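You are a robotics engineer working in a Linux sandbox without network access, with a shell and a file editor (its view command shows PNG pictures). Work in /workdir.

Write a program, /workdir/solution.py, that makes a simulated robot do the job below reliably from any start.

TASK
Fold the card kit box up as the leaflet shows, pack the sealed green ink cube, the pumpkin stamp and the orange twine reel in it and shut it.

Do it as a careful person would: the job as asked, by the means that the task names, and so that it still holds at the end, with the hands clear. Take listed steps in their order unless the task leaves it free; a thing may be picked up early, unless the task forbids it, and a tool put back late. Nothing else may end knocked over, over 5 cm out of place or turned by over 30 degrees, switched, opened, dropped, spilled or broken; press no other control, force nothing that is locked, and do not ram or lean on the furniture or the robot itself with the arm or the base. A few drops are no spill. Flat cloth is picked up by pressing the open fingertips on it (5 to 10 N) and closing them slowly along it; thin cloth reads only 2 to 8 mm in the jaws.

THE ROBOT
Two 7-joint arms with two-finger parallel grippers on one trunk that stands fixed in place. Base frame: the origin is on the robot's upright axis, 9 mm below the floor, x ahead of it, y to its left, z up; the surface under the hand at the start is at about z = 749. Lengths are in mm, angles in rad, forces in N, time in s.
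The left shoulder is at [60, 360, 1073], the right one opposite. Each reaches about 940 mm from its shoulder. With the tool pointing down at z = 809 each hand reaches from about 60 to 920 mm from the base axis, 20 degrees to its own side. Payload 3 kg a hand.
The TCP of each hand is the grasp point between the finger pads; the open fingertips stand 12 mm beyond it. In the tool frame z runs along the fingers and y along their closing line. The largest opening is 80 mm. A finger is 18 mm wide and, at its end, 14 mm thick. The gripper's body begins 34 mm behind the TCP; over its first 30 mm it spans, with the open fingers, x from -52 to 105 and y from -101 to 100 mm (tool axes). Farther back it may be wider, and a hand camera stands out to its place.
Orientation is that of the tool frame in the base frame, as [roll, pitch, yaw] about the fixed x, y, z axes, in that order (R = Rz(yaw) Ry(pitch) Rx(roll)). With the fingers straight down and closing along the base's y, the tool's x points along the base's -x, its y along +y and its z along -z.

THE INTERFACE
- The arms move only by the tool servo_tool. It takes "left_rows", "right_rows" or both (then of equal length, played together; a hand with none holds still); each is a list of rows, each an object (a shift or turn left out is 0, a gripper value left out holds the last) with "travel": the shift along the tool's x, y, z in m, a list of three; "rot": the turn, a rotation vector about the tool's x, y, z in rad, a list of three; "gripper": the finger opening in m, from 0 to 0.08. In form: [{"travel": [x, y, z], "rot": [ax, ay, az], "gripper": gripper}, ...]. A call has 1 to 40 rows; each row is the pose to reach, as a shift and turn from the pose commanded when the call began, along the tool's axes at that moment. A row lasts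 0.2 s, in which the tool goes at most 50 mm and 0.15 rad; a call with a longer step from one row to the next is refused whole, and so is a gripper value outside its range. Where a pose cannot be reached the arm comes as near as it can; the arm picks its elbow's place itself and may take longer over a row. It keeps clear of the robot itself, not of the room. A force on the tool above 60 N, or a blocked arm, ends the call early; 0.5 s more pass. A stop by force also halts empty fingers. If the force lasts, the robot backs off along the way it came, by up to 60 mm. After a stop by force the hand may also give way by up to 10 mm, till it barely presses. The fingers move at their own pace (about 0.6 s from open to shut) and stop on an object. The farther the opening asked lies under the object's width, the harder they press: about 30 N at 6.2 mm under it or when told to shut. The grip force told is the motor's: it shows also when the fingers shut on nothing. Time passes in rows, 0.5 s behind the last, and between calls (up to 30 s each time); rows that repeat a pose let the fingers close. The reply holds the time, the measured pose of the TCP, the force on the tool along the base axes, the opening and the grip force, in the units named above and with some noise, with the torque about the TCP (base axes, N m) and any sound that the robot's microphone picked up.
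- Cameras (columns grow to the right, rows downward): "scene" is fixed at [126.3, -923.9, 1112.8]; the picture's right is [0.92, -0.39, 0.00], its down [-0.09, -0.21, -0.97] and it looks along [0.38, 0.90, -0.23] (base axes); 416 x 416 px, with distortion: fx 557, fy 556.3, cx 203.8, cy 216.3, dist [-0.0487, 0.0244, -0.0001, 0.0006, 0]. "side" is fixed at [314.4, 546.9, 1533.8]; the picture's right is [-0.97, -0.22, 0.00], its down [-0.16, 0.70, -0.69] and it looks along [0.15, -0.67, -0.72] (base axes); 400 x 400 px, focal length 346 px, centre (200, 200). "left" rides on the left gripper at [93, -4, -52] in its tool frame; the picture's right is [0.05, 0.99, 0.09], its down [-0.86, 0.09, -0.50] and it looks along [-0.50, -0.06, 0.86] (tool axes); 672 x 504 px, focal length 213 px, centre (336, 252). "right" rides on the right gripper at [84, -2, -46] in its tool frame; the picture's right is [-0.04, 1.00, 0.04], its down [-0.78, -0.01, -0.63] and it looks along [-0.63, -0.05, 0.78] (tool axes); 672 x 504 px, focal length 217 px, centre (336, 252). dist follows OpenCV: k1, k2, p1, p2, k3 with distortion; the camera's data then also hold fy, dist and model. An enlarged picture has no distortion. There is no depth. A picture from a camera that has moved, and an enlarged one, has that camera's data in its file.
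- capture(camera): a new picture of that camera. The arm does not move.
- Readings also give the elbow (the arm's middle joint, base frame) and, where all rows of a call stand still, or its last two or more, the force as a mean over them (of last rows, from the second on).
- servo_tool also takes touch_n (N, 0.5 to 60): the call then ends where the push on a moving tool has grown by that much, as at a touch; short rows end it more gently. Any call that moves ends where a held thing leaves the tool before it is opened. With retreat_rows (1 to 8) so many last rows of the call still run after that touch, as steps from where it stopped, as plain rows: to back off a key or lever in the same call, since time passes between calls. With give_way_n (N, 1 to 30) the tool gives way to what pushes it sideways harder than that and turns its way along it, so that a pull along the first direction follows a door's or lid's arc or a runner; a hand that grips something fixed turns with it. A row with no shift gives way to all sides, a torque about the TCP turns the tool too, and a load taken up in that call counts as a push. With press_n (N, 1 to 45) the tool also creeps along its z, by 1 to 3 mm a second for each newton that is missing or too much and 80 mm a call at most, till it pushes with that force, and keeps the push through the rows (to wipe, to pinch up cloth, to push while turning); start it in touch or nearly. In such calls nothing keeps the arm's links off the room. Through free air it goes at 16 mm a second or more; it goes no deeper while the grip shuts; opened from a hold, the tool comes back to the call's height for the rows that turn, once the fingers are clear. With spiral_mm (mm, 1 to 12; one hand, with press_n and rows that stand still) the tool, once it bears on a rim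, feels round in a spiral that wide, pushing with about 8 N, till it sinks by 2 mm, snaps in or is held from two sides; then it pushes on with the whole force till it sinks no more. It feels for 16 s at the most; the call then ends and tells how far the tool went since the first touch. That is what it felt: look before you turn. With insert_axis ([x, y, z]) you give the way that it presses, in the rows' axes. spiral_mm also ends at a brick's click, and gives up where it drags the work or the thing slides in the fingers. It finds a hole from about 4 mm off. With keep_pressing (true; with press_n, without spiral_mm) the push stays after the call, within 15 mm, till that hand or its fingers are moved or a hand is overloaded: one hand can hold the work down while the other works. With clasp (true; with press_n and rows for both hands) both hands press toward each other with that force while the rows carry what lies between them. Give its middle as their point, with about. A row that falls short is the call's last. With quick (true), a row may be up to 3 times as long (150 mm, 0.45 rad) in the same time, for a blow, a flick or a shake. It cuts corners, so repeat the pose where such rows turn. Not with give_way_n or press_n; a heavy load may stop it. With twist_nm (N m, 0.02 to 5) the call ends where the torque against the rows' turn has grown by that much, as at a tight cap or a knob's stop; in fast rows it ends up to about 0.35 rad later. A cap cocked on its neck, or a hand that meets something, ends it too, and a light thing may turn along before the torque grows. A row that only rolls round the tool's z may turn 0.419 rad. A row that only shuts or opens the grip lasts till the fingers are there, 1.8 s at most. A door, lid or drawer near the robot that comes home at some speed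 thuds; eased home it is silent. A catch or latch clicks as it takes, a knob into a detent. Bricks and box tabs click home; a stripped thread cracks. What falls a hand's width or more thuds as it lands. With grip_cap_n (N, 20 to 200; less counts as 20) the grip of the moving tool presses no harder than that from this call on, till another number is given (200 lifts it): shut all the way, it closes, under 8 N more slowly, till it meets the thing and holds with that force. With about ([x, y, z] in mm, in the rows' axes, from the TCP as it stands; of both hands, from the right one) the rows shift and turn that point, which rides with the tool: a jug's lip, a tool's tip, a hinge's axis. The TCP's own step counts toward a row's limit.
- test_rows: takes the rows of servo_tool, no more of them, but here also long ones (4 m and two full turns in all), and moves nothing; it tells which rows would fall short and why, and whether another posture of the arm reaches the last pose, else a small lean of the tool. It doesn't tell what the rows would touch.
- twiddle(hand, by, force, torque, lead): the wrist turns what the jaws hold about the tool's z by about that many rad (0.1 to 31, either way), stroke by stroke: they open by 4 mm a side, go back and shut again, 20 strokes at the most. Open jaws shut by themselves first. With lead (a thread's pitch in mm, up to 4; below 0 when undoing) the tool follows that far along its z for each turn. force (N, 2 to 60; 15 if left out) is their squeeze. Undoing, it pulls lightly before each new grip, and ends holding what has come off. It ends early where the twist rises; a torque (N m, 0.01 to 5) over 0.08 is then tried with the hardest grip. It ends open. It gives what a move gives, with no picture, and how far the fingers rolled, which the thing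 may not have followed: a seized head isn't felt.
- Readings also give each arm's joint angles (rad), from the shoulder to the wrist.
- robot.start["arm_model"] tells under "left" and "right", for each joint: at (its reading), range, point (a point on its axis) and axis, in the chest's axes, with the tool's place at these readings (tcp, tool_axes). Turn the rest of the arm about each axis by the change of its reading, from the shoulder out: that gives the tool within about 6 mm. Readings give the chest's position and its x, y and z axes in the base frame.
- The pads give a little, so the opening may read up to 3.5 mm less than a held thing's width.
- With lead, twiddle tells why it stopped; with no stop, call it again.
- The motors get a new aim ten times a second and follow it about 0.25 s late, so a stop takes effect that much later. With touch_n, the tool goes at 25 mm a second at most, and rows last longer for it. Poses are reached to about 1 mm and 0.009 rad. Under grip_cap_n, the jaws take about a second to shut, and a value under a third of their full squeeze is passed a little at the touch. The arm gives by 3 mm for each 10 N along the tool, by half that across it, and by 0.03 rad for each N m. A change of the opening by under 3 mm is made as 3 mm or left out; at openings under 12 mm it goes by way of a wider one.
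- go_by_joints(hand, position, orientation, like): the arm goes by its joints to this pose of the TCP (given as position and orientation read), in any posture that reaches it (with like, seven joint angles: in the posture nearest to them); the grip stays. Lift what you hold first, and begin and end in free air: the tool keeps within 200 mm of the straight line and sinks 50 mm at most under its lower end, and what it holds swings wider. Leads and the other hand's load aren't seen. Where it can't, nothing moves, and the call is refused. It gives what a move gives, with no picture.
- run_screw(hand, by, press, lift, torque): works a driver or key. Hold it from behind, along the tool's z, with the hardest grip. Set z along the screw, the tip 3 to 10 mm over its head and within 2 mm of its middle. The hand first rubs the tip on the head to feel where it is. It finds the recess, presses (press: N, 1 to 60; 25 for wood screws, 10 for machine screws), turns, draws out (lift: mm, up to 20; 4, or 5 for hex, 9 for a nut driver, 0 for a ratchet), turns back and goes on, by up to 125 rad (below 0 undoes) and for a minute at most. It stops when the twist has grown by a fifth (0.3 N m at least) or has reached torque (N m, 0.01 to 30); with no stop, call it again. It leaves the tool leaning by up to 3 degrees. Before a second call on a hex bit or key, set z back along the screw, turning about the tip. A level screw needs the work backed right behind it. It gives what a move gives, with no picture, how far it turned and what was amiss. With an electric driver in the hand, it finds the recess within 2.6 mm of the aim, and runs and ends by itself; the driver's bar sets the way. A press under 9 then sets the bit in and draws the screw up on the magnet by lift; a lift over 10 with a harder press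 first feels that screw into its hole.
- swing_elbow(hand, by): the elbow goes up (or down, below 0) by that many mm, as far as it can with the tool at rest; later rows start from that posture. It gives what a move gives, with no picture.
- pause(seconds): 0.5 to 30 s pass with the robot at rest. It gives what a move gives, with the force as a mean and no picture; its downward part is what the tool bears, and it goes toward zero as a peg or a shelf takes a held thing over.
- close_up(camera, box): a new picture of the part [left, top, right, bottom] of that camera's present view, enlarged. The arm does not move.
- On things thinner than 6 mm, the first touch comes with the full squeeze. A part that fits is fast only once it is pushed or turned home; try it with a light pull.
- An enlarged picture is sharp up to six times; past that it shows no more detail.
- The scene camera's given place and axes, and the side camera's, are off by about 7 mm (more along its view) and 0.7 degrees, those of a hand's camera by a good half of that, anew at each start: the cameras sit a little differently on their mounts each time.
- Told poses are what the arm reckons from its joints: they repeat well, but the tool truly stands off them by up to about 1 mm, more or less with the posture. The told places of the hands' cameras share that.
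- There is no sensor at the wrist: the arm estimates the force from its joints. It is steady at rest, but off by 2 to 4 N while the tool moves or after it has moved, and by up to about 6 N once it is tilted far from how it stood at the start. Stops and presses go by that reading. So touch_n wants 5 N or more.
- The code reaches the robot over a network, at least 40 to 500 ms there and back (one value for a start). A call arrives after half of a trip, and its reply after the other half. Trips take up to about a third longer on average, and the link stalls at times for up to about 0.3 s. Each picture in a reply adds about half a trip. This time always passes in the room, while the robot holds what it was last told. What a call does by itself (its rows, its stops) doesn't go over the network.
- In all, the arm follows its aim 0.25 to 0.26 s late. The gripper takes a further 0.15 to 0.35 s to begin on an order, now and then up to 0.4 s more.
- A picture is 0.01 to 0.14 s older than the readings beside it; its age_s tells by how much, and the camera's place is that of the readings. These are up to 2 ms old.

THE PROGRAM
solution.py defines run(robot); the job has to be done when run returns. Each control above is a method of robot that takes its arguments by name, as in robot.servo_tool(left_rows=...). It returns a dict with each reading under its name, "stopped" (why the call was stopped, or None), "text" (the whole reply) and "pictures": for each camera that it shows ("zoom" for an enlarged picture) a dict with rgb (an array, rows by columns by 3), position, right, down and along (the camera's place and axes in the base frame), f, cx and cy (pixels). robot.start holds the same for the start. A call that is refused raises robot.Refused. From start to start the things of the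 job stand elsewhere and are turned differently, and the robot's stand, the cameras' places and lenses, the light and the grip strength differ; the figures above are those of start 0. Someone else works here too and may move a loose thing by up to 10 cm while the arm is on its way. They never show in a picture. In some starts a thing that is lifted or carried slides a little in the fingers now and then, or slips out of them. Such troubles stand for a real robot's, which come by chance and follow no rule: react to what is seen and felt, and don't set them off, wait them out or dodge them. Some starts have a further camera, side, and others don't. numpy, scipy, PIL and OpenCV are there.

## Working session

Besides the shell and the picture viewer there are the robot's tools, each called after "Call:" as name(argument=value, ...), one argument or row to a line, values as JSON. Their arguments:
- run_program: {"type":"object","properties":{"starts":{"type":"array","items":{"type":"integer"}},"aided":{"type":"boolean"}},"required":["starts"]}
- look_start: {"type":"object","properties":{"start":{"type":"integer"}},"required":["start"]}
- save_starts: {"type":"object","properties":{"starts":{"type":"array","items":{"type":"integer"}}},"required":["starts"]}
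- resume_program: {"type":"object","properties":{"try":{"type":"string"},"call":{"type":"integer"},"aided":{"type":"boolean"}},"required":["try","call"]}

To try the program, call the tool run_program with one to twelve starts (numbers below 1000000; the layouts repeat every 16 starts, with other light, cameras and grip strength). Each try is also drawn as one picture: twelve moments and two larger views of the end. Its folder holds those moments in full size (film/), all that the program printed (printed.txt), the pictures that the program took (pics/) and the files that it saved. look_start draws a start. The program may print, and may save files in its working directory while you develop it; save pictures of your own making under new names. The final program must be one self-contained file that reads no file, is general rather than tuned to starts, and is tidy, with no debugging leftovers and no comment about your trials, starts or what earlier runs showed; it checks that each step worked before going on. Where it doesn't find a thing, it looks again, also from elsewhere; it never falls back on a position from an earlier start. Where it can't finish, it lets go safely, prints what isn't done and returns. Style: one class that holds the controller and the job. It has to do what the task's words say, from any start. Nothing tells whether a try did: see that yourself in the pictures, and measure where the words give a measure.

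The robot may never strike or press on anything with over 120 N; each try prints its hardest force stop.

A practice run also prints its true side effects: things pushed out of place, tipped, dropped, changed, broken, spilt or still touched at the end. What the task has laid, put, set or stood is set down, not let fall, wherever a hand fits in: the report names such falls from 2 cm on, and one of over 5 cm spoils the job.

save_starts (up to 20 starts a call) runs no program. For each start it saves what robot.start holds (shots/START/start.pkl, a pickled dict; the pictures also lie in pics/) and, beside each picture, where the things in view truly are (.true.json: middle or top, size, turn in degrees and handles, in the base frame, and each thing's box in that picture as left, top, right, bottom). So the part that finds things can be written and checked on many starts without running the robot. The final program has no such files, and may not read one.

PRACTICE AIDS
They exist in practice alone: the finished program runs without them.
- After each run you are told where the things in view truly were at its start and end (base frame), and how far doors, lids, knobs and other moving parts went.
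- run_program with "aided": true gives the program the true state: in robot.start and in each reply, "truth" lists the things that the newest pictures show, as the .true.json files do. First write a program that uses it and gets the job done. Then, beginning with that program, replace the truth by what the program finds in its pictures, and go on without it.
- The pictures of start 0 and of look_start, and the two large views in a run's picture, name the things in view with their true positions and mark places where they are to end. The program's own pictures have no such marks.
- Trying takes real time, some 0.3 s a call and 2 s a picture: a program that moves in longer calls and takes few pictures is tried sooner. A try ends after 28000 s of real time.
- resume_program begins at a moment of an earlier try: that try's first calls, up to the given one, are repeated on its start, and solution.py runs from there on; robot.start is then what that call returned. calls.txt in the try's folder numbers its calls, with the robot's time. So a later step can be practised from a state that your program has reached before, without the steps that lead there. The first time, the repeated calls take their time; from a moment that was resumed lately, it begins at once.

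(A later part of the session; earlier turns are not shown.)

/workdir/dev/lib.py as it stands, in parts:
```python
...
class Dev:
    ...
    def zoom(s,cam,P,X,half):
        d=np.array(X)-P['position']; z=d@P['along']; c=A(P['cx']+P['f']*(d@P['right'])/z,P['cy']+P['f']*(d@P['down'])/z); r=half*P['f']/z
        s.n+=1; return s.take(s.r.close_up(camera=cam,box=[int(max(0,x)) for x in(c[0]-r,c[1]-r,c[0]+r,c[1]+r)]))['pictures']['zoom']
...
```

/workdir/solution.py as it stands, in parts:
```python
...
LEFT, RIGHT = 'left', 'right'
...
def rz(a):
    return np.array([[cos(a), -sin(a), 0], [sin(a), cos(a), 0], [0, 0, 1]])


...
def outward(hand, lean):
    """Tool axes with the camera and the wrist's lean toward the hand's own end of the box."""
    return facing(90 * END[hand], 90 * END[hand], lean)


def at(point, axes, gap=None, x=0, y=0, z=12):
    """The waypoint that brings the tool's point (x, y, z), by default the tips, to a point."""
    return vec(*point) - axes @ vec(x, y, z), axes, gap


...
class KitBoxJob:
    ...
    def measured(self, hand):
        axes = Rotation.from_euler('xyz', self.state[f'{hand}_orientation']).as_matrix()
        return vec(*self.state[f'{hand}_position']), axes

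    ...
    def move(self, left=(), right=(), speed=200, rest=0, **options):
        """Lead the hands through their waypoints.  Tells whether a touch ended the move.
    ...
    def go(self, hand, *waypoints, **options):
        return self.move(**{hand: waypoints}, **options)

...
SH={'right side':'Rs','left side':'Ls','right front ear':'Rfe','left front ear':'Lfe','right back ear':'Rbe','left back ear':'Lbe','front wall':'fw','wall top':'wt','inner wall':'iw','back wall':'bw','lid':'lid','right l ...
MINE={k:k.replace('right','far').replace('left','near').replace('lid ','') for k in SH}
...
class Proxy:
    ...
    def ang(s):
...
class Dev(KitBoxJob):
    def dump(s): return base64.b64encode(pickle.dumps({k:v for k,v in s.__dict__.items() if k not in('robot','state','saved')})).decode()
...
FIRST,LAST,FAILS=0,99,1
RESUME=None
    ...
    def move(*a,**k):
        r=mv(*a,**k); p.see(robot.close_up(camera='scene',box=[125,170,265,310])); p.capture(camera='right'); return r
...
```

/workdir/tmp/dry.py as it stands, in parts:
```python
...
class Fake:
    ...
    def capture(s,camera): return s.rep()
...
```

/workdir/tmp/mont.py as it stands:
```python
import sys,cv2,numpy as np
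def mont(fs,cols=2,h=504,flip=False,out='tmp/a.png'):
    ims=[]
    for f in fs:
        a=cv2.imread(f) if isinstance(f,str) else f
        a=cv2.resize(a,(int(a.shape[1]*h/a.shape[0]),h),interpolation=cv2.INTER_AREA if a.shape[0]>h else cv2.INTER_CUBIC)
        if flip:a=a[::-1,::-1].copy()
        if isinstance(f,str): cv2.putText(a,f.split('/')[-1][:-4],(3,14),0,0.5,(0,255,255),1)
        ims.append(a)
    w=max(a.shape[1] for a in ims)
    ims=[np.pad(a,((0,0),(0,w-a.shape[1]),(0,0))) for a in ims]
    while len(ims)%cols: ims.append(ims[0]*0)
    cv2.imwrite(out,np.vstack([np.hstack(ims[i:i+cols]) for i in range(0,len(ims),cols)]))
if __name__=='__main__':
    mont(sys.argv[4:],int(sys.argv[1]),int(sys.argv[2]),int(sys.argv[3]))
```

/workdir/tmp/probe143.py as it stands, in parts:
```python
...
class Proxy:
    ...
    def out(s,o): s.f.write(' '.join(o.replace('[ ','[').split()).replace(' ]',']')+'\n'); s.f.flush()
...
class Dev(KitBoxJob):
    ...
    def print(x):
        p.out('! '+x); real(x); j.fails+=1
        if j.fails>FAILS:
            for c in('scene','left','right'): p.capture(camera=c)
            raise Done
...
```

Call:
resume_program(
  try="090_start143",
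  call=505,
  aided=true,
)

```text
start 143: the program crashed; ended at 837 s after 6 calls; force stops 0; side effects: none; picture: runs/092_start143/film.png
truly, at the start (base frame, mm): card kit box middle [494.0, 188.0, 747.0], turned -109.0 degrees; sealed green ink cube middle [606.0, -89.0, 760.0], turned -26.0 degrees; card kit box inside top [496.0, 188.0, 749.0], turned -109.0 degrees; pumpkin stamp middle [545.0, -109.0, 762.0], turned 109.0 degrees; orange twine reel middle [487.0, -180.0, 763.0], turned 60.0 degrees; kit goods tray middle [559.0, -119.0, 752.0], turned -51.0 degrees; card kit box left side middle [526.0, 280.0, 747.0], turned to 0.0 degrees (shut 90.0, open 0.0); card kit box left back ear middle [607.0, 252.0, 747.0], turned to 0.0 degrees (shut 90.0, open 0.0); card kit box left front ear middle [441.0, 309.0, 747.0], turned to -0.0 degrees (shut 90.0, open 0.0); card kit box left lid wing middle [685.0, 215.0, 747.0], turned to 0.0 degrees (shut 90.0, open 0.0); card kit box right back ear middle [544.0, 69.0, 747.0], turned to 0.0 degrees (shut 90.0, open 0.0); card kit box right lid wing middle [628.0, 50.0, 747.0], turned to 0.0 degrees (shut 90.0, open 0.0); card kit box back wall middle [576.0, 160.0, 747.0], turned to -0.0 degrees (shut 90.0, open 0.0); card kit box front wall middle [411.0, 217.0, 747.0], turned to -0.0 degrees (shut 90.0, open 0.0); card kit box right side middle [462.0, 96.0, 747.0], turned to 0.0 degrees (shut 90.0, open 0.0); card kit box wall top middle [389.0, 224.0, 747.0], turned to -0.0 degrees (shut 90.0, open 0.0)
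truly, at the end (base frame, mm): card kit box middle [524.0, 126.0, 747.0], turned -13.0 degrees; sealed green ink cube middle [529.0, 153.0, 759.0], turned -12.0 degrees; pumpkin stamp middle [485.0, 127.0, 761.0], turned 163.0 degrees; orange twine reel middle [559.0, 112.0, 762.0], turned 11.0 degrees; card kit box back wall middle [539.0, 191.0, 768.0], turned to 90.6 degrees (shut 90.0, open 0.0); card kit box wall top middle [510.0, 64.0, 789.0], turned to 79.8 degrees (shut 90.0, open 0.0); card kit box front wall middle [509.0, 61.0, 768.0], turned to 89.3 degrees (shut 90.0, open 0.0); card kit box lid flap middle [512.0, 73.0, 825.0], turned to 82.5 degrees (shut 90.0, open 0.0); card kit box left back ear middle [486.0, 200.0, 768.0], turned to 90.0 degrees (shut 90.0, open 0.0); card kit box right back ear middle [590.0, 176.0, 768.0], turned to 90.0 degrees (shut 90.0, open 0.0); card kit box lid middle [526.0, 136.0, 813.0], turned to 65.3 degrees (shut 90.0, open 0.0); card kit box left lid wing middle [453.0, 143.0, 801.0], turned to 85.7 degrees (shut 90.0, open 0.0); card kit box left side middle [449.0, 143.0, 768.0], turned to 88.2 degrees (shut 90.0, open 0.0); card kit box right lid wing middle [596.0, 111.0, 801.0], turned to 85.8 degrees (shut 90.0, open 0.0); card kit box right side middle [599.0, 109.0, 768.0], turned to 88.3 degrees (shut 90.0, open 0.0); kit goods tray middle [559.0, -119.0, 752.0], turned -51.0 degrees
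truly, parts that move: card kit box left side turns from 90 (shut) to 0 (open) degrees: 0 at the start, 0 to 88.2 on the way, 88.2 at the end; card kit box left back ear turns from 90 (shut) to 0 (open) degrees: 0 at the start, 0 to 90 on the way, 90 at the end; card kit box left front ear turns from 90 (shut) to 0 (open) degrees: -0 at the start, -0 to -0 on the way, -0 at the end; card kit box left lid wing turns from 90 (shut) to 0 (open) degrees: 0 at the start, 0 to 85.7 on the way, 85.7 at the end; card kit box right back ear turns from 90 (shut) to 0 (open) degrees: 0 at the start, 0 to 90 on the way, 90 at the end; card kit box right lid wing turns from 90 (shut) to 0 (open) degrees: 0 at the start, 0 to 85.8 on the way, 85.8 at the end; card kit box back wall turns from 90 (shut) to 0 (open) degrees: -0 at the start, -0 to 90.6 on the way, 90.6 at the end; card kit box front wall turns from 90 (shut) to 0 (open) degrees: -0 at the start, -0 to 89.3 on the way, 89.3 at the end
Traceback (most recent call last):
  File "solution.py", line 1689, in run
    try: j.tuck_flap()
         ~~~~~~~~~~~^^
  File "solution.py", line 1489, in tuck_flap
    self.move([back(110, 80), back(80, 15)], [front(-95, 70), front(-82, 28)])
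    ~~~~~~~~~^^^^^^^^^^^^^^^^^^^^^^^^^^^^^^^^^^^^^^^^^^^^^^^^^^^^^^^^^^^^^^^^^
  File "solution.py", line 1687, in move
    r=mv(*a,**k); p.see(robot.close_up(camera='scene',box=[125,170,265,310])); p.capture(camera='right'); return r
                                                                               ~~~~~~~~~^^^^^^^^^^^^^^^^
  File "solution.py", line 1618, in call
    s.st[s.n]=dict(state={a:b for a,b in j.state.items() if a.startswith(('left_','right_'))},job=j.dump(),T=dict(s.T),tag=tag,cam=k['camera'],pos=list(r['pictures'][k['camera']]['position'])); return r
                                                                                                  ~~~~~~^^
  File "solution.py", line 1630, in dump
    def dump(s): return base64.b64encode(pickle.dumps({k:v for k,v in s.__dict__.items() if k not in('robot','state','saved')})).decode()
                                         ~~~~~~~~~~~~^^^^^^^^^^^^^^^^^^^^^^^^^^^^^^^^^^^^^^^^^^^^^^^^^^^^^^^^^^^^^^^^^^^^^^^^^^
AttributeError: Can't get local object 'run.<locals>.move'
```

```bash
cd /workdir && sed -i "s/p.capture(camera='right'); return r/p.see(robot.capture(camera='right')); p.out(p.ang()); return r/" solution.py && cp solution.py tmp/probe143.py
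```

```text
(no output)
```

Call:
resume_program(
  try="090_start143",
  call=505,
  aided=true,
)

```text
start 143: the program ran to its end; ended at 852 s after 36 calls; force stops 0; side effects: kit box lid is still touched; picture: runs/093_start143/film.png
truly, at the start (base frame, mm): card kit box middle [494.0, 188.0, 747.0], turned -109.0 degrees; sealed green ink cube middle [606.0, -89.0, 760.0], turned -26.0 degrees; card kit box inside top [496.0, 188.0, 749.0], turned -109.0 degrees; pumpkin stamp middle [545.0, -109.0, 762.0], turned 109.0 degrees; orange twine reel middle [487.0, -180.0, 763.0], turned 60.0 degrees; kit goods tray middle [559.0, -119.0, 752.0], turned -51.0 degrees; card kit box left side middle [526.0, 280.0, 747.0], turned to 0.0 degrees (shut 90.0, open 0.0); card kit box left back ear middle [607.0, 252.0, 747.0], turned to 0.0 degrees (shut 90.0, open 0.0); card kit box left front ear middle [441.0, 309.0, 747.0], turned to -0.0 degrees (shut 90.0, open 0.0); card kit box left lid wing middle [685.0, 215.0, 747.0], turned to 0.0 degrees (shut 90.0, open 0.0); card kit box right back ear middle [544.0, 69.0, 747.0], turned to 0.0 degrees (shut 90.0, open 0.0); card kit box right lid wing middle [628.0, 50.0, 747.0], turned to 0.0 degrees (shut 90.0, open 0.0); card kit box back wall middle [576.0, 160.0, 747.0], turned to -0.0 degrees (shut 90.0, open 0.0); card kit box front wall middle [411.0, 217.0, 747.0], turned to -0.0 degrees (shut 90.0, open 0.0); card kit box right side middle [462.0, 96.0, 747.0], turned to 0.0 degrees (shut 90.0, open 0.0); card kit box wall top middle [389.0, 224.0, 747.0], turned to -0.0 degrees (shut 90.0, open 0.0)
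truly, at the end (base frame, mm): card kit box middle [514.0, 84.0, 747.0], turned -13.0 degrees; sealed green ink cube middle [519.0, 112.0, 759.0], turned -12.0 degrees; card kit box inside top [515.0, 86.0, 749.0], turned -13.0 degrees; pumpkin stamp middle [475.0, 85.0, 761.0], turned 163.0 degrees; orange twine reel middle [550.0, 70.0, 762.0], turned 11.0 degrees; card kit box lid middle [527.0, 142.0, 842.0], turned to 46.4 degrees (shut 90.0, open 0.0); card kit box back wall middle [531.0, 157.0, 766.0], turned to 66.6 degrees (shut 90.0, open 0.0); card kit box wall top middle [500.0, 22.0, 789.0], turned to 79.8 degrees (shut 90.0, open 0.0); card kit box left lid wing middle [445.0, 148.0, 839.0], turned to 50.5 degrees (shut 90.0, open 0.0); card kit box right lid wing middle [604.0, 112.0, 839.0], turned to 53.3 degrees (shut 90.0, open 0.0); card kit box inner wall middle [501.0, 26.0, 769.0], turned to 99.1 degrees (shut 90.0, open 0.0); card kit box left back ear middle [476.0, 159.0, 768.0], turned to 87.1 degrees (shut 90.0, open 0.0); card kit box right back ear middle [581.0, 135.0, 768.0], turned to 87.1 degrees (shut 90.0, open 0.0); card kit box front wall middle [500.0, 19.0, 768.0], turned to 89.4 degrees (shut 90.0, open 0.0); card kit box left side middle [439.0, 101.0, 768.0], turned to 88.3 degrees (shut 90.0, open 0.0); card kit box right side middle [589.0, 67.0, 768.0], turned to 88.3 degrees (shut 90.0, open 0.0)
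truly, parts that move: card kit box left side turns from 90 (shut) to 0 (open) degrees: 0 at the start, 0 to 88.3 on the way, 88.3 at the end; card kit box left back ear turns from 90 (shut) to 0 (open) degrees: 0 at the start, 0 to 90.2 on the way, 87.1 at the end; card kit box left front ear turns from 90 (shut) to 0 (open) degrees: -0 at the start, -0 to -0 on the way, -0 at the end; card kit box left lid wing turns from 90 (shut) to 0 (open) degrees: 0 at the start, 0 to 85.7 on the way, 50.5 at the end; card kit box right back ear turns from 90 (shut) to 0 (open) degrees: 0 at the start, 0 to 90.2 on the way, 87.1 at the end; card kit box right lid wing turns from 90 (shut) to 0 (open) degrees: 0 at the start, 0 to 85.8 on the way, 53.3 at the end; card kit box back wall turns from 90 (shut) to 0 (open) degrees: -0 at the start, -0 to 90.7 on the way, 66.6 at the end; card kit box front wall turns from 90 (shut) to 0 (open) degrees: -0 at the start, -0 to 89.4 on the way, 89.4 at the end
the flap came down on the front wall
```

```bash
cd /workdir && cp tmp/final_090.py solution.py; cat runs/093_start143/log.txt; cd tmp; python3 -c "
from mont import mont
import glob
mont(sorted(glob.glob('/workdir/runs/093_start143/pics/*zoom.png')),6,280,out='/workdir/tmp/a.png')"
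```

```text
[523.5 127.8 745.8] -12.710683199346935 | Rs=88 Ls=88 Rbe=90 Lbe=90 fw=89 wt=80 iw=99 bw=91 lid=65 Rw=86 Lw=86 fl=82 box[524 126 747 -13 0] cube[529 153 759 -12 0] stamp[485 127 761 163 0] reel[559 112 762 11 0]
4 tuck_flap:1489 l[-0. 92. 24.9] F[1 -2 0] g80.1 w-1.1 r[-1.2 -93.1 37.6] F[-1 0 0] g70.5 w-1.2 |
| tray[559 -119 752 -51 0]
5 tuck_flap:1490 l[0.5 87.8 24.7] F[0 3 1] g80.1 w-1.1 r[ 0.1 -75.3 38.9] F[0 -4 0] g70.5 w-1.2 | bw=87 lid=68 box[526 136 747 -13 0] cube[531 163 759 -12 0] stamp[487 136 761 163 0] reel[562 122 762 11 0]
|
6 tuck_flap:1491 l[-0.5 87.2 24.3] F[1 6 0] g80.1 w-1.1 r[ 0.4 -72.6 39.4] F[-1 -7 1] g70.5 w-1.2 | bw=84 lid=72 box[526 134 748 -13 0]
|
7 tuck_flap:1493 r[-0.1 -65. 63.] F[0 0 -1] g70.5 w-1.1 | lid=61 box[525 131 747 -13 0] cube[529 158 759 -12 0] stamp[485 132 761 163 0] reel[560 117 762 11 0]
|
8 tuck_flap:1494 r[-0.1 -64.8 56.8] F[-1 -4 12] g70.5 w-1.2 | bw=80 lid=65
|
9 tuck_flap:1495 l[-0.6 30.8 80.8] F[-1 3 2] g70.7 w-0.9 H11 | bw=90 lid=58 fl=89
|
10 tuck_flap:1497 l[-0.2 29.7 79.8] F[-6 10 22] g70.7 w-0.9 H11 | fl=91
|
11 tuck_flap:1497 l[0.1 29.4 79.6] F[-9 13 30] g70.7 w-0.9 H11 |
|
12 release:335 H32 r[ 0.4 -66.8 57.] F[2 -4 -6] g71.0 w-1.1 | cube[531 157 759 -12 0] stamp[487 131 761 163 0]
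|
13 release:335 l[0.7 27. 79.9] F[-2 7 10] g70.7 w-0.9 | box[525 129 747 -13 0] reel[561 115 762 11 0]
|
14 let_go:1535 l[-0.2 24.6 99.] F[-1 -1 1] g70.7 w-0.9 r[-0.4 -64.7 104.7] F[0 -1 -3] g70.5 w-1.1 | Rbe=87 Lbe=87 bw=67 lid=47 Rw=53 Lw=50 box[514 84 747 -13 0] cube[519 112 759 -12 0] stamp[475 85 761 163 0] reel[550 70 762 11 0]
|
```

View /workdir/tmp/a.png

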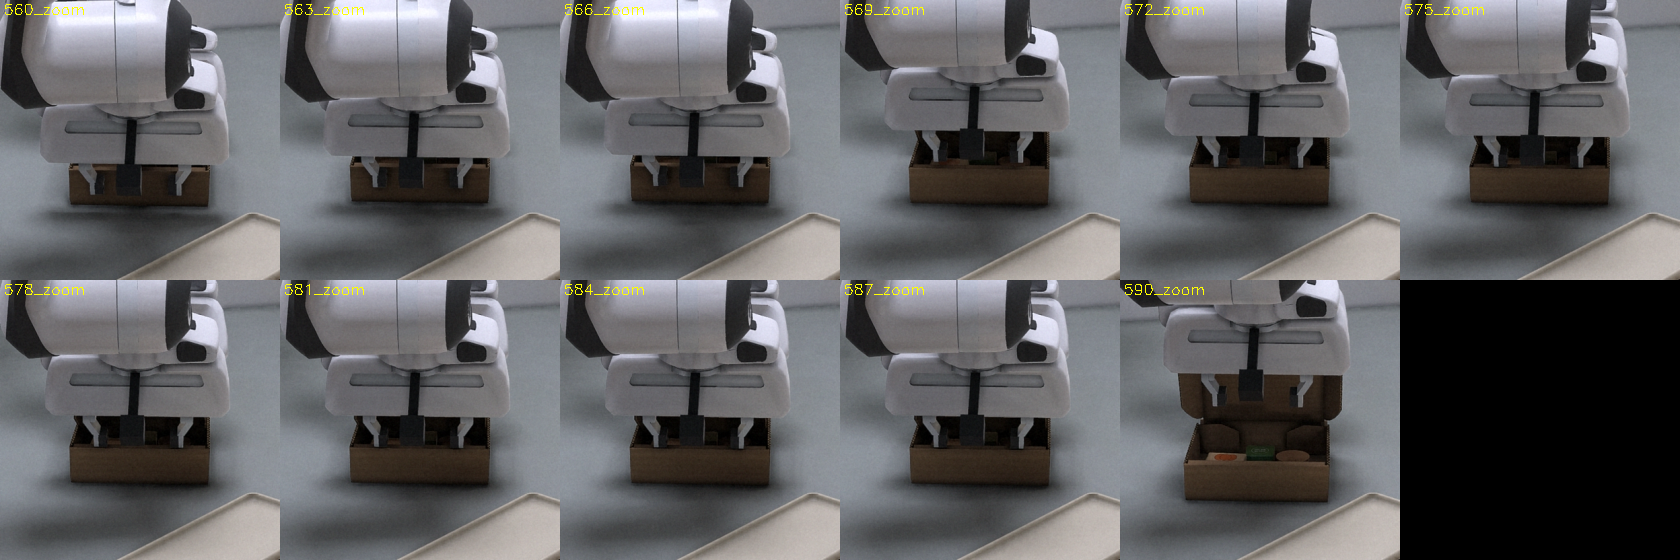

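```bash
cd /workdir && python3 - <<'E'
import glob,re
n=0
for f in sorted(glob.glob('runs/0[5-8]*/log.txt'))[::-1]:
    L=open(f).read().split('\n'); st={}; out=[]
    for l in L:
        if '|' in l:
            for k,v in re.findall(r'\b(bw|lid|fl)=(-?\d+)',l.split('|')[1]): st[k]=int(v)
        if ' tuck_flap:' in l and len(st)==3:
            F=re.findall(r'F\[([^\]]*)\]',l)
            out.append(f"{st['bw']}/{180-st['bw']-st['lid']}/{st['fl']}"+(f"({F[0].split()[2]})" if len(out)>=5 else ''))
    if out: print(f.split('/')[1],' '.join(out[:10])); n+=1
    if n>45: break
E
```

```text
085_start99 90/24/91 84/25/91 84/25/91 82/37/91 80/35/91 88/30/91(0) 91/25/102(8) 91/18/110(9) 91/12/114(10) 91/-1/91(7)
077_start31 91/24/78 87/25/78 84/26/78 84/26/96 84/26/96 84/27/96(1) 84/26/100(9) 84/21/107(10) 84/14/113(8) 86/3/92(10)
077_start30 91/23/75 91/23/75 91/23/75 91/24/100 91/24/100 89/26/100(-1) 89/26/102(9) 91/21/108(9) 91/13/114(10) 91/0/92(9)
077_start29 91/24/92 86/25/92 84/24/92 84/24/96 84/24/93 84/24/93(2) 85/23/98(11) 85/19/106(10) 85/12/108(9) 89/0/92(10)
077_start28 91/23/92 88/24/92 84/24/92 84/24/92 84/24/92 84/24/92(1) 84/24/96(8) 86/18/104(8) 86/10/105(7) 89/0/92(8)
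077_start27 91/23/92 91/23/92 91/23/92 91/23/102 91/23/102 91/23/102(0) 91/23/102(7) 91/20/107(10) 91/12/112(7) 91/0/92(10)
077_start25 91/23/92 86/24/92 84/24/92 84/24/94 84/26/94 84/26/92(-2) 84/26/97(8) 86/19/105(8) 86/12/109(5) 88/1/92(7)
072_start21 90/25/97 86/24/97 83/26/97 83/26/97 83/26/97 83/26/97(1) 83/26/97(10) 86/17/107(7) 86/11/109(7) 89/1/97(9)
072_start19 91/24/99 87/25/99 83/26/99 83/26/99 83/26/99 83/27/99(1) 86/24/99(9) 86/18/108(8) 86/11/110(6) 89/1/99(9)
071_start18 91/23/92 91/23/92 91/23/92 91/23/102 91/23/102 91/23/102(3) 91/23/102(7) 91/20/106(11) 91/12/111(9) 91/1/92(12)
```

```bash
cd /workdir && cat > tmp/probe.py <<'E'
"""probe.py BODYFILE : dev build that resumes 090_start143 at call 505 and runs the body"""
import sys,subprocess,textwrap
subprocess.run('/workdir/mk fails=6',shell=True)
open('/workdir/solution.py','a').write('''
def run(robot):
    p=Proxy(robot); p.job=j=self=Dev(p); j.saved={}; j.fails=0
    pos,ax=j.measured(LEFT); j.yaw=np.degrees(np.arctan2(ax[1,0],ax[0,0]))-90
    j.origin=pos-rz(j.yaw)@at((0,235,150),outward(LEFT,0))[0]
    for c in('scene','left','right'): p.capture(camera=c)
    t=p.T['card kit box']; j.origin[:2]=t['centre'][:2]; j.yaw=t['yaw']; j.origin+=rz(j.yaw)@(0,1.5,0)
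    for k in SH:
        if 'card kit box '+k in p.T: j.folds[MINE[k]]=p.T['card kit box '+k]['now']
    p.out(f'{j.origin} {j.yaw} '+p.ang())
'''+textwrap.indent(open(sys.argv[1]).read(),'    '))
E
cat > tmp/body.py <<'E'
def back(v, z): return at((0, v, z), outward(LEFT, 12), 80, x=-8.75)
def front(v, z): return at((0, v, z), outward(RIGHT, 12), 70, x=-8.75)
self.move([back(110, 80), back(80, 15)], [front(-95, 70), front(-82, 28)])
self.move([back(74, 15)], [front(-72, 28)], speed=40)
self.move([back(74, 15)], [front(-68, 28)], speed=40)
self.move([back(74, 15)], [front(-64, 28)], speed=40)
self.move([back(72, 15)], [front(-60, 28)], speed=20)
self.origin += rz(self.yaw) @ (0, 6, 0)
for w in ((-72,28),(-72,36),(-72,44),(-72,53),(-66,53),(-60,53),(-54,53),(-54,41)):
    self.go(RIGHT, front(*w), speed=60)
    if 'side' in robot.start['pictures']: robot.capture(camera='side')
E
python3 tmp/probe.py tmp/body.py
```

```text
dry 525,130: 809 s, 436 calls; lay_out:855 noik 0 left; roll_inner_wall:1025 hands 3 ; release:335 hands 1 ; fold_lid_rims:1171 hands 3 ; raise_lid:1198 elbow -591 ; lower_lid:1455 arms -6 j6-j7
```

Call:
resume_program(
  try="090_start143",
  call=505,
  aided=true,
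)

```text
start 143: the program ran to its end; ended at 847 s after 16 calls; force stops 0; side effects: kit box roll is still touched; kit box back is still touched; picture: runs/094_start143/film.png
truly, at the start (base frame, mm): card kit box middle [494.0, 188.0, 747.0], turned -109.0 degrees; sealed green ink cube middle [606.0, -89.0, 760.0], turned -26.0 degrees; card kit box inside top [496.0, 188.0, 749.0], turned -109.0 degrees; pumpkin stamp middle [545.0, -109.0, 762.0], turned 109.0 degrees; orange twine reel middle [487.0, -180.0, 763.0], turned 60.0 degrees; kit goods tray middle [559.0, -119.0, 752.0], turned -51.0 degrees; card kit box left side middle [526.0, 280.0, 747.0], turned to 0.0 degrees (shut 90.0, open 0.0); card kit box left back ear middle [607.0, 252.0, 747.0], turned to 0.0 degrees (shut 90.0, open 0.0); card kit box left front ear middle [441.0, 309.0, 747.0], turned to -0.0 degrees (shut 90.0, open 0.0); card kit box left lid wing middle [685.0, 215.0, 747.0], turned to 0.0 degrees (shut 90.0, open 0.0); card kit box right back ear middle [544.0, 69.0, 747.0], turned to 0.0 degrees (shut 90.0, open 0.0); card kit box right lid wing middle [628.0, 50.0, 747.0], turned to 0.0 degrees (shut 90.0, open 0.0); card kit box back wall middle [576.0, 160.0, 747.0], turned to -0.0 degrees (shut 90.0, open 0.0); card kit box front wall middle [411.0, 217.0, 747.0], turned to -0.0 degrees (shut 90.0, open 0.0); card kit box right side middle [462.0, 96.0, 747.0], turned to 0.0 degrees (shut 90.0, open 0.0); card kit box wall top middle [389.0, 224.0, 747.0], turned to -0.0 degrees (shut 90.0, open 0.0)
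truly, at the end (base frame, mm): card kit box middle [526.0, 131.0, 747.0], turned -13.0 degrees; sealed green ink cube middle [531.0, 158.0, 759.0], turned -12.0 degrees; pumpkin stamp middle [487.0, 132.0, 761.0], turned 163.0 degrees; orange twine reel middle [561.0, 117.0, 762.0], turned 11.0 degrees; card kit box back wall middle [541.0, 198.0, 768.0], turned to 82.8 degrees (shut 90.0, open 0.0); card kit box wall top middle [512.0, 69.0, 789.0], turned to 79.8 degrees (shut 90.0, open 0.0); card kit box inner wall middle [513.0, 73.0, 769.0], turned to 99.1 degrees (shut 90.0, open 0.0); card kit box front wall middle [511.0, 66.0, 768.0], turned to 89.5 degrees (shut 90.0, open 0.0); card kit box lid flap middle [516.0, 88.0, 839.0], turned to 82.9 degrees (shut 90.0, open 0.0); card kit box left back ear middle [488.0, 205.0, 768.0], turned to 88.8 degrees (shut 90.0, open 0.0); card kit box right back ear middle [592.0, 181.0, 768.0], turned to 88.8 degrees (shut 90.0, open 0.0); card kit box lid middle [530.0, 149.0, 820.0], turned to 66.2 degrees (shut 90.0, open 0.0); card kit box left lid wing middle [457.0, 156.0, 808.0], turned to 85.5 degrees (shut 90.0, open 0.0); card kit box right lid wing middle [599.0, 123.0, 808.0], turned to 85.5 degrees (shut 90.0, open 0.0); card kit box left side middle [451.0, 148.0, 768.0], turned to 88.3 degrees (shut 90.0, open 0.0); card kit box right side middle [601.0, 114.0, 768.0], turned to 88.4 degrees (shut 90.0, open 0.0)
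truly, parts that move: card kit box left side turns from 90 (shut) to 0 (open) degrees: 0 at the start, 0 to 88.3 on the way, 88.3 at the end; card kit box left back ear turns from 90 (shut) to 0 (open) degrees: 0 at the start, 0 to 90 on the way, 88.8 at the end; card kit box left front ear turns from 90 (shut) to 0 (open) degrees: -0 at the start, -0 to -0 on the way, -0 at the end; card kit box left lid wing turns from 90 (shut) to 0 (open) degrees: 0 at the start, 0 to 85.7 on the way, 85.5 at the end; card kit box right back ear turns from 90 (shut) to 0 (open) degrees: 0 at the start, 0 to 90 on the way, 88.8 at the end; card kit box right lid wing turns from 90 (shut) to 0 (open) degrees: 0 at the start, 0 to 85.8 on the way, 85.5 at the end; card kit box back wall turns from 90 (shut) to 0 (open) degrees: -0 at the start, -0 to 90.6 on the way, 82.8 at the end; card kit box front wall turns from 90 (shut) to 0 (open) degrees: -0 at the start, -0 to 89.5 on the way, 89.5 at the end
```

```bash
cd /workdir && cp tmp/final_090.py solution.py; sed -E 's/ (cube|stamp|reel)\[[^]]*\]//g' runs/094_start143/log.txt
```

```text
[524.3 127.5 745.8] -13.0 | Rs=88 Ls=88 Rbe=90 Lbe=90 fw=89 wt=80 iw=99 bw=91 lid=65 Rw=86 Lw=86 fl=82 box[524 126 747 -13 0]
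4 - l[0.1 91.9 25.4] F[1 -2 0] g80.1 w-1.1 r[-0.7 -92.8 38.] F[0 1 0] g70.5 w-1.2 |
5 - l[-0.1 86.5 25.] F[0 0 0] g80.1 w-1.1 r[-0.6 -82.6 38.6] F[-1 -2 -1] g70.5 w-1.2 | box[525 132 747 -13 0]
6 - l[-0.2 86.5 25.1] F[1 0 1] g80.1 w-1.1 r[-0.9 -79. 38.5] F[-1 -1 0] g70.5 w-1.2 | box[526 135 747 -13 0]
7 - l[-0.4 87.3 25.] F[1 2 0] g80.1 w-1.1 r[-0.6 -75.4 38.9] F[0 -3 -1] g70.5 w-1.2 | bw=87 lid=68
8 - l[-0. 87.2 24.7] F[0 6 -1] g80.1 w-1.1 r[ 0. -72.8 38.9] F[1 -7 1] g70.5 w-1.2 | bw=84 lid=71
9 - r[-0.4 -82.8 38.2] F[-1 1 0] g70.5 w-1.2 | box[526 132 747 -13 0]
10 - r[-0.5 -82.8 45.4] F[0 0 -3] g70.5 w-1.2 |
11 - r[-0.5 -82.7 53.9] F[-1 1 -2] g70.5 w-1.1 | lid=66
12 - r[-0.6 -82.9 63.1] F[0 1 -3] g70.5 w-1.1 |
13 - r[-1. -76.5 62.6] F[-1 -1 -2] g70.5 w-1.1 |
14 - r[-0.7 -70.4 62.7] F[0 -1 -2] g70.5 w-1.1 |
15 - r[-0.8 -64.2 63.] F[0 -1 -1] g70.5 w-1.1 |
16 - r[-0.8 -63.5 57.2] F[-2 -2 12] g70.5 w-1.1 |
```

```bash
cd /workdir && cat > tmp/probe.py <<'E'
"""probe.py BODYFILE DONOR: dev build that resumes at a stand-by in the shutting step and runs the body"""
import sys,subprocess,textwrap
subprocess.run(f'/workdir/mk fails=4 from={sys.argv[2]}:13',shell=True)
open('/workdir/solution.py','a').write('''
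def body(self,p,robot):
'''+textwrap.indent(open(sys.argv[1]).read(),'    ')+'''
def run(robot):
    global print
    p=Proxy(robot); p.job=j=Dev(p); j.saved={}; j.fails=0; real=print
    def print(x):
        p.out('! '+x); real(x); j.fails+=1
        if j.fails>FAILS: raise Done
    d=pickle.loads(base64.b64decode(RESUME[1]))
    for k in('folds','locked','tray','clearance','packed'): setattr(j,k,d[k])
    pos,ax=j.measured(LEFT); j.yaw=np.degrees(np.arctan2(ax[1,0],ax[0,0]))-90
    j.origin=pos-rz(j.yaw)@at((0,235,150),outward(LEFT,0))[0]
    for c in('scene','left','right'): p.capture(camera=c)
    t=p.T['card kit box']; j.origin[:2]=t['centre'][:2]; j.yaw=t['yaw']; j.origin+=rz(j.yaw)@(0,1,0)
    for k in SH:
        if 'card kit box '+k in p.T and MINE[k] not in j.locked: j.folds[MINE[k]]=p.T['card kit box '+k]['now']
    p.out(f'{j.origin} {j.yaw} '+p.ang())
    try: body(j,p,robot)
    except Done: pass
    finally: json.dump(dict(steps=j.saved,pics=p.st),open('states.json','w'))
''')
E
echo "self.attempt(*KitBoxJob.steps(self)[13][1:])" > tmp/body.py; python3 tmp/probe.py tmp/body.py 077_start31
```

```text
dry 525,130: 809 s, 436 calls; lay_out:855 noik 0 left; roll_inner_wall:1025 hands 3 ; release:335 hands 1 ; fold_lid_rims:1171 hands 3 ; raise_lid:1198 elbow -591 ; lower_lid:1455 arms -6 j6-j7
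resume 077_start31 call 419
```

Call:
resume_program(
  try="090_start143",
  call=505,
  aided=true,
)

```text
start 143: the program ran to its end; ended at 875 s after 43 calls; force stops 0; side effects: none; picture: runs/095_start143/film.png
truly, at the start (base frame, mm): card kit box middle [494.0, 188.0, 747.0], turned -109.0 degrees; sealed green ink cube middle [606.0, -89.0, 760.0], turned -26.0 degrees; card kit box inside top [496.0, 188.0, 749.0], turned -109.0 degrees; pumpkin stamp middle [545.0, -109.0, 762.0], turned 109.0 degrees; orange twine reel middle [487.0, -180.0, 763.0], turned 60.0 degrees; kit goods tray middle [559.0, -119.0, 752.0], turned -51.0 degrees; card kit box left side middle [526.0, 280.0, 747.0], turned to 0.0 degrees (shut 90.0, open 0.0); card kit box left back ear middle [607.0, 252.0, 747.0], turned to 0.0 degrees (shut 90.0, open 0.0); card kit box left front ear middle [441.0, 309.0, 747.0], turned to -0.0 degrees (shut 90.0, open 0.0); card kit box left lid wing middle [685.0, 215.0, 747.0], turned to 0.0 degrees (shut 90.0, open 0.0); card kit box right back ear middle [544.0, 69.0, 747.0], turned to 0.0 degrees (shut 90.0, open 0.0); card kit box right lid wing middle [628.0, 50.0, 747.0], turned to 0.0 degrees (shut 90.0, open 0.0); card kit box back wall middle [576.0, 160.0, 747.0], turned to -0.0 degrees (shut 90.0, open 0.0); card kit box front wall middle [411.0, 217.0, 747.0], turned to -0.0 degrees (shut 90.0, open 0.0); card kit box right side middle [462.0, 96.0, 747.0], turned to 0.0 degrees (shut 90.0, open 0.0); card kit box wall top middle [389.0, 224.0, 747.0], turned to -0.0 degrees (shut 90.0, open 0.0)
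truly, at the end (base frame, mm): card kit box middle [525.0, 131.0, 747.0], turned -13.0 degrees; pumpkin stamp middle [486.0, 131.0, 761.0], turned 163.0 degrees; card kit box wall top middle [511.0, 68.0, 789.0], turned to 79.8 degrees (shut 90.0, open 0.0); card kit box inner wall middle [512.0, 72.0, 769.0], turned to 99.1 degrees (shut 90.0, open 0.0); card kit box front wall middle [510.0, 65.0, 768.0], turned to 89.4 degrees (shut 90.0, open 0.0); card kit box lid middle [526.0, 135.0, 786.0], turned to 91.1 degrees (shut 90.0, open 0.0); card kit box left side middle [450.0, 147.0, 768.0], turned to 89.1 degrees (shut 90.0, open 0.0); card kit box right side middle [600.0, 114.0, 768.0], turned to 89.1 degrees (shut 90.0, open 0.0); card kit box back wall middle [540.0, 195.0, 768.0], turned to 90.6 degrees (shut 90.0, open 0.0); kit goods tray middle [559.0, -119.0, 752.0], turned -51.0 degrees; kit box leaflet middle [924.0, 91.0, 878.0], turned -81.0 degrees; green release board middle [676.0, -114.0, 545.0], turned -85.0 degrees
truly, parts that move: card kit box left side turns from 90 (shut) to 0 (open) degrees: 0 at the start, 0 to 89.1 on the way, 89.1 at the end; card kit box left back ear turns from 90 (shut) to 0 (open) degrees: 0 at the start, 0 to 90.1 on the way, 90 at the end; card kit box left front ear turns from 90 (shut) to 0 (open) degrees: -0 at the start, -0 to -0 on the way, -0 at the end; card kit box left lid wing turns from 90 (shut) to 0 (open) degrees: 0 at the start, 0 to 87.2 on the way, 87.2 at the end; card kit box right back ear turns from 90 (shut) to 0 (open) degrees: 0 at the start, 0 to 90.1 on the way, 90 at the end; card kit box right lid wing turns from 90 (shut) to 0 (open) degrees: 0 at the start, 0 to 87.2 on the way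, 87.2 at the end; card kit box back wall turns from 90 (shut) to 0 (open) degrees: -0 at the start, -0 to 90.7 on the way, 90.6 at the end; card kit box front wall turns from 90 (shut) to 0 (open) degrees: -0 at the start, -0 to 89.6 on the way, 89.4 at the end
shut: the box does not look as it should
shut: the box does not look as it should
shut: the box does not look as it should
shut: the box does not look as it should
shut: the box does not look as it should
```

```bash
cd /workdir && cp tmp/final_090.py solution.py; sed -E 's/ (cube|stamp)\[[^]]*\]//g; s/ g[0-9.]+ w-?[0-9.]+//g' runs/095_start143/log.txt
```

```text
[524.2 127. 745.8] -13.0 | Rs=88 Ls=88 Rbe=90 Lbe=90 fw=89 wt=80 iw=99 bw=91 lid=65 Rw=86 Lw=86 fl=82 box[524 126 747 -13 0] reel[559 112 762 11 0]
# 13 shut() call 3 t834 elbow0
4 tuck_flap:1489 l[-0. 91.2 24.8] F[0 0 1] r[-0.9 -92.7 38.3] F[0 1 1] |
5 tuck_flap:1490 l[0.5 86.1 24.5] F[0 3 1] r[ 0. -74.9 38.1] F[0 -2 0] | box[525 134 747 -13 0] reel[561 120 762 11 0]
6 tuck_flap:1491 l[0.6 85.9 24.5] F[0 7 1] r[-0.3 -72.4 38.1] F[0 -7 1] |
7 tuck_flap:1493 r[-0.5 -64.7 63.4] F[1 -2 -1] | bw=85 lid=58 fl=92 box[525 131 747 -13 0] reel[560 116 762 11 0]
8 tuck_flap:1494 r[-0. -65.1 57.] F[-3 -3 12] | bw=80 lid=65
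9 tuck_flap:1495 l[0.1 29.9 80.5] F[-1 2 2] H11 | bw=89 lid=60
10 tuck_flap:1497 l[0.1 25.9 74.4] F[-1 2 9] H11 | lid=66 fl=103
11 tuck_flap:1497 l[0.2 24.2 69.7] F[0 -1 7] H11 | lid=74 fl=110
12 tuck_flap:1497 l[0.2 23.3 66.] F[-1 1 8] H11 | lid=80 fl=113
13 release:335 H9 r[-0. -65.9 63.8] F[-1 -3 -5] |
14 release:337 r[ -1.2 -105. 73.] F[0 1 -1] | fl=96
15 tuck_flap:1501 l[0.3 21.3 57.5] F[-1 2 8] | bw=91 lid=91 fl=92
16 release:335 l[0.5 22.3 65.1] F[-1 0 0] |
17 stand_by:348 l[-0.6 236.1 162.4] F[2 -2 1] r[-0.2 -76. 132.6] F[0 0 -3] |
~ locate q0.58 err[0.6 1.8 0.]
! shut: the box does not look as it should
20 release:335 r[-0.3 -76.4 139.9] F[0 1 -4] |
21 release:335 l[-0.6 235.7 169.5] F[1 -1 0] |
22 let_go:1535 l[-0.6 235.5 170.4] F[2 -1 0] r[-0.1 -76.4 141.4] F[0 0 -2] |
23 stand_by:348 l[ 0.2 234.7 161.6] F[0 1 0] r[-0.5 -76.2 131.7] F[0 1 -1] |
~ locate q0.56 err[0.6 1.8 0.]
! shut: the box does not look as it should
26 release:335 r[-0.1 -76.3 139.6] F[0 0 -3] |
27 release:335 l[ 0.3 234.9 169.7] F[-1 0 0] |
28 let_go:1535 l[ 0.4 235. 170.7] F[-1 0 0] r[-0.1 -76. 140.5] F[0 0 -2] |
29 stand_by:348 l[ 0.1 235.6 162.5] F[0 -1 1] r[ 0.3 -76. 131.8] F[0 1 0] |
~ locate q0.56 err[0.6 1.8 0.]
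! shut: the box does not look as it should
32 release:335 r[ 0.6 -75.8 140.6] F[0 0 -3] |
33 release:335 l[ 0.2 235.4 170.2] F[0 0 -1] |
34 let_go:1535 l[ 0.1 235.3 171.1] F[1 0 -1] r[ 0.5 -75.9 141.2] F[0 1 -2] |
35 stand_by:348 l[-0. 235. 162.2] F[1 0 1] r[ 0.5 -76.2 132.7] F[-1 1 -2] |
~ locate q0.57 err[0.6 1.8 0.]
! shut: the box does not look as it should
38 release:335 r[ 0.2 -76.1 140.] F[-1 0 -3] |
39 release:335 l[-0.5 234.8 170.1] F[0 -1 0] |
40 let_go:1535 l[-0.3 234.7 171.2] F[0 -1 0] r[ 0. -76. 140.9] F[1 0 -3] |
41 stand_by:348 l[ 0.4 234.6 162.6] F[0 -1 2] r[-0.3 -76. 131.3] F[0 0 -1] |
~ locate q0.57 err[0.6 1.8 0.]
! shut: the box does not look as it should
```

```bash
cd /workdir && grep -n "calibrate" -B32 -A14 src/3slide.py | sed -n 1,90p; ls runs/090_start143/pics | grep png | head -30 | tr '\n' ' '; grep -h "~ calib" runs/07[0-9]_*/log.txt | head -12
```

```text
123-        return middle + wrap(np.degrees(np.arctan2(y, x)) - middle)
124-
125-    def hover(self, hand, spot, height, azimuth, gap=None):
126-        """Bring an upright hand over a base-frame spot, turning it the way its wrist allows."""
127-        x, y, z = self.aim[hand][0]
128-        stations = np.linspace((x, y, z - self.origin[2] - 12, self.azimuth(hand)),
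129-                               (spot.real, spot.imag, height, azimuth), 3)
130-        self.go(hand, *(self.uncramped(hand, self.over(*station, gap)) for station in stations[1:]),
131-                speed=240)
132-
133-    def survey(self):
134-        """Find the blank and the tray from high up, and map the free part of the table."""
135-        for x, y in ((400, 230), (520, 300), (600, 160)):
136-            for hand in sorted(END, key=lambda hand: END[hand] * self.aim[hand][0][1]):
137-                self.travel(hand, self.over(x, y * END[hand], 340, 180), roll=0)
138-            views = [self.snap(hand) for hand in END]
139-            if self.search_blank(views) and self.search_tray(views):
140-                break
141-        else:
142-            raise RuntimeError('the blank and the tray were not both found')
143-        self.hover(RIGHT, 400 - 350j, 280, 270)
144-        close = []
145-        for height, azimuth in ((200, 180), (150, 250), (110, 90)):
146-            self.hover(LEFT, self.centroid(), height, azimuth)
147-            close.append(self.snap(LEFT))
148-        spot = self.centroid()
149-        self.hover(LEFT, spot, 45, 90, 30)
150-        if not self.go(LEFT, self.over(spot.real, spot.imag, -40, 90), speed=15, touch_n=7):
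151-            raise RuntimeError('the table was not felt')
152-        self.go(LEFT, self.shifted(LEFT, dz=-2), speed=8)
153-        self.origin[2] = self.measured(LEFT)[0][2] - 12 - CARD
154-        self.hover(LEFT, spot, 130, 90, 80)
155:        if self.calibrate(close + views) < 0.7:
156-            raise RuntimeError('the views of the blank do not agree')
157-        self.search_tray(views)
158-        self.map_table(views)
159-        self.locate(hands=[LEFT])
160-        if abs(self.centroid() - spot) > 40:
161-            raise RuntimeError('the blank moved while the table was felt')
162-
163-    def push_blank(self, push, length):
164-        """Push the blank's rim with two fingertips that glide just over the table."""
165-        def point(along, height, back=0):
166-            shift, turn = self.slid(push, along)
167-            spot = complex(*push[:2]) - (8.75 + back) * np.exp(1j * np.radians(push[2]))
168-            spot = shift + spot * np.exp(1j * turn)
169-            return at((spot.real, spot.imag, height), facing(azimuth + np.degrees(turn)), push[3])
--
175-        start = complex(*self.in_base(point(0, 0, 7))[0][:2])
176-        self.hover(LEFT, start, 50, azimuth + self.yaw, push[3])
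177-        self.go(LEFT, point(0, 8, 7))
178-        height = max(self.feel(LEFT, point(0, 0, 7), speed=3, touch_n=14), -1) + 1.3
179-        if height > 3.3:
180-            self.go(LEFT, point(0, 10, 7), self.uncramped(LEFT, point(0, 45, 7)))
181-            return
182-        self.go(LEFT, point(0, height, 7), point(0, height, 4), speed=25)
183-        height -= np.clip(self.pose(LEFT, measured=True)[0][2] - 12 - height, -1, 1)
184-        way = np.linspace(0, length, 2 + int(length / 24))
185-        if self.go(LEFT, *(point(along, height) for along in way), speed=25, touch_n=15):
186-            length = min(range(int(length)), key=lambda along:
187-                         np.linalg.norm(point(along, height)[0] - self.pose(LEFT)[0]))
188-        self.go(LEFT, point(length, height + 3, 5), point(length, 9, 5),
189-                self.uncramped(LEFT, point(length, 45, 5)), speed=100)
190-        shift, turn = self.slid(push, length)
191-        self.origin += rz(self.yaw) @ (shift.real, shift.imag, 0)
192-        self.yaw += np.degrees(turn)
193-
194-    def drag_blank(self, goal):
195-        """Draw a blank that no push can free toward the goal, with the fingertips on its face."""
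196-        begin, shifts = self.centroid(), 90 * np.exp(1j * np.radians(np.arange(0, 360, 10)))
197-        lack = self.crowding(complex(*self.origin[:2]) + shifts, np.radians(self.yaw))
198-        end = begin + shifts[np.argmin(10 * lack.clip(0) + abs(begin + shifts - goal - CENTROID))]
199-        self.hover(LEFT, begin, 50, 180, 80)
200-        self.go(LEFT, self.over(begin.real, begin.imag, 8, 180), speed=100)
201-        self.feel(LEFT, self.over(begin.real, begin.imag, CARD, 180), speed=3, touch_n=14)
202-        self.go(LEFT, self.over(end.real, end.imag, self.pose(LEFT)[0][2] - 12, 180), speed=15,
203-                press_n=9)
204-        self.release(LEFT)
205-
206-    def lay_out(self):
207:        """Slide the blank to the work place and calibrate both hand cameras on it."""
208-        self.survey()
209-        for push, stroke in self.plan_pushes(self.work_place()):
210-            self.push_blank(push, stroke)
211-            spot, azimuth = self.centroid(), np.clip(self.azimuth(LEFT), 40, 230)
212-            if abs(self.forearm_roll(LEFT)) > 1.5:
213-                self.go(LEFT, self.shifted(LEFT, dz=40, gap=80))
214-            else:
215-                self.hover(LEFT, spot, 150, azimuth, 80)
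216-            if abs(self.forearm_roll(LEFT)) > 0.8:
000_left.png 000_right.png 000_scene.png 000_side.png 003_left.png 004_right.png 008_left.png 010_left.png 013_left.png 019_left.png 030_left.png 042_left.png 052_left.png 063_left.png 073_left.png 082_left.png 085_left.png 087_left.png 089_left.png 092_right.png 094_right.png 096_right.png 101_left.png 102_right.png 144_left.png 145_right.png 150_left.png 151_right.png 174_left.png 176_right.png ~ calib z749.1 [-0.5 -0.2 4. 0.1 -0. -0.1] [-1.9 -1.9 -5.5 -0.2 0.1 -0.2] q1.00 err[0.9 -0.6 -0.4]
~ calib z749.1 [0.2 -0.5 3.5 0. -0.2 0.] [3.7 -1.7 -8.8 -0.3 -0.6 -0.3] q1.00 err[0.5 0. -0.8]
~ calib z735.7 [-3. 0.3 -1.3 -0.4 0.1 -0.2] [-7.4 0.7 -6.5 -0. 0.4 0.1] q1.00 err[0.5 -0.3 -0.]
~ calib z735.6 [-3. 0.3 -1.1 -0.3 0.1 -0.3] [-8.9 1.8 -7.7 -0.1 0.4 0.1] q1.00 err[0.6 -0.2 0.1]
~ calib z735.7 [-2.7 -0.3 -1.5 -0.4 0.1 -0.4] [-9.5 2.5 -8.4 -0.1 0.4 -0.] q1.00 err[0.5 -0.5 0.2]
~ calib z731.5 [1.2 -1.6 -6.7 0.1 -0.2 0.1] [-4.1 -2.4 -4.1 -0.3 0.3 -0.1] q0.97 err[-1.7 0.7 -0.4]
~ calib z731.5 [0.4 -1.4 -6.6 0.2 -0.1 0.1] [-1.5 -1.8 -6.3 -0.2 0.2 -0.1] q0.99 err[-0.9 0.9 0.2]
~ calib z748.4 [1.7 0.6 1.2 -0.3 -0.1 -0.1] [-3.8 0.4 0.7 -0.4 -0.2 0.] q1.00 err[0.2 -0.2 0.3]
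~ calib z748.3 [2.1 0.4 1.2 -0.3 -0.1 -0.1] [-3.9 0.5 0.7 -0.5 -0.1 0.] q1.00 err[0.5 -0.3 0.2]
~ calib z748.3 [2.3 0.3 1.1 -0.4 -0.2 -0.2] [-4.4 -0.2 1.7 -0.6 -0.1 -0.] q1.00 err[0.3 0.2 0.2]
~ calib z748.3 [2.3 -0.3 1.3 -0.4 -0.3 0.2] [-0.4 -1.9 3.1 -0.5 -0.1 0.3] q1.00 err[0.3 0.3 -0.4]
~ calib z733.2 [1.6 -1. 4.8 -0.7 0.3 -0.3] [-5.2 1.2 -4.1 -0.2 -0.2 0.2] q1.00 err[-0.4 0.1 0.1]
```

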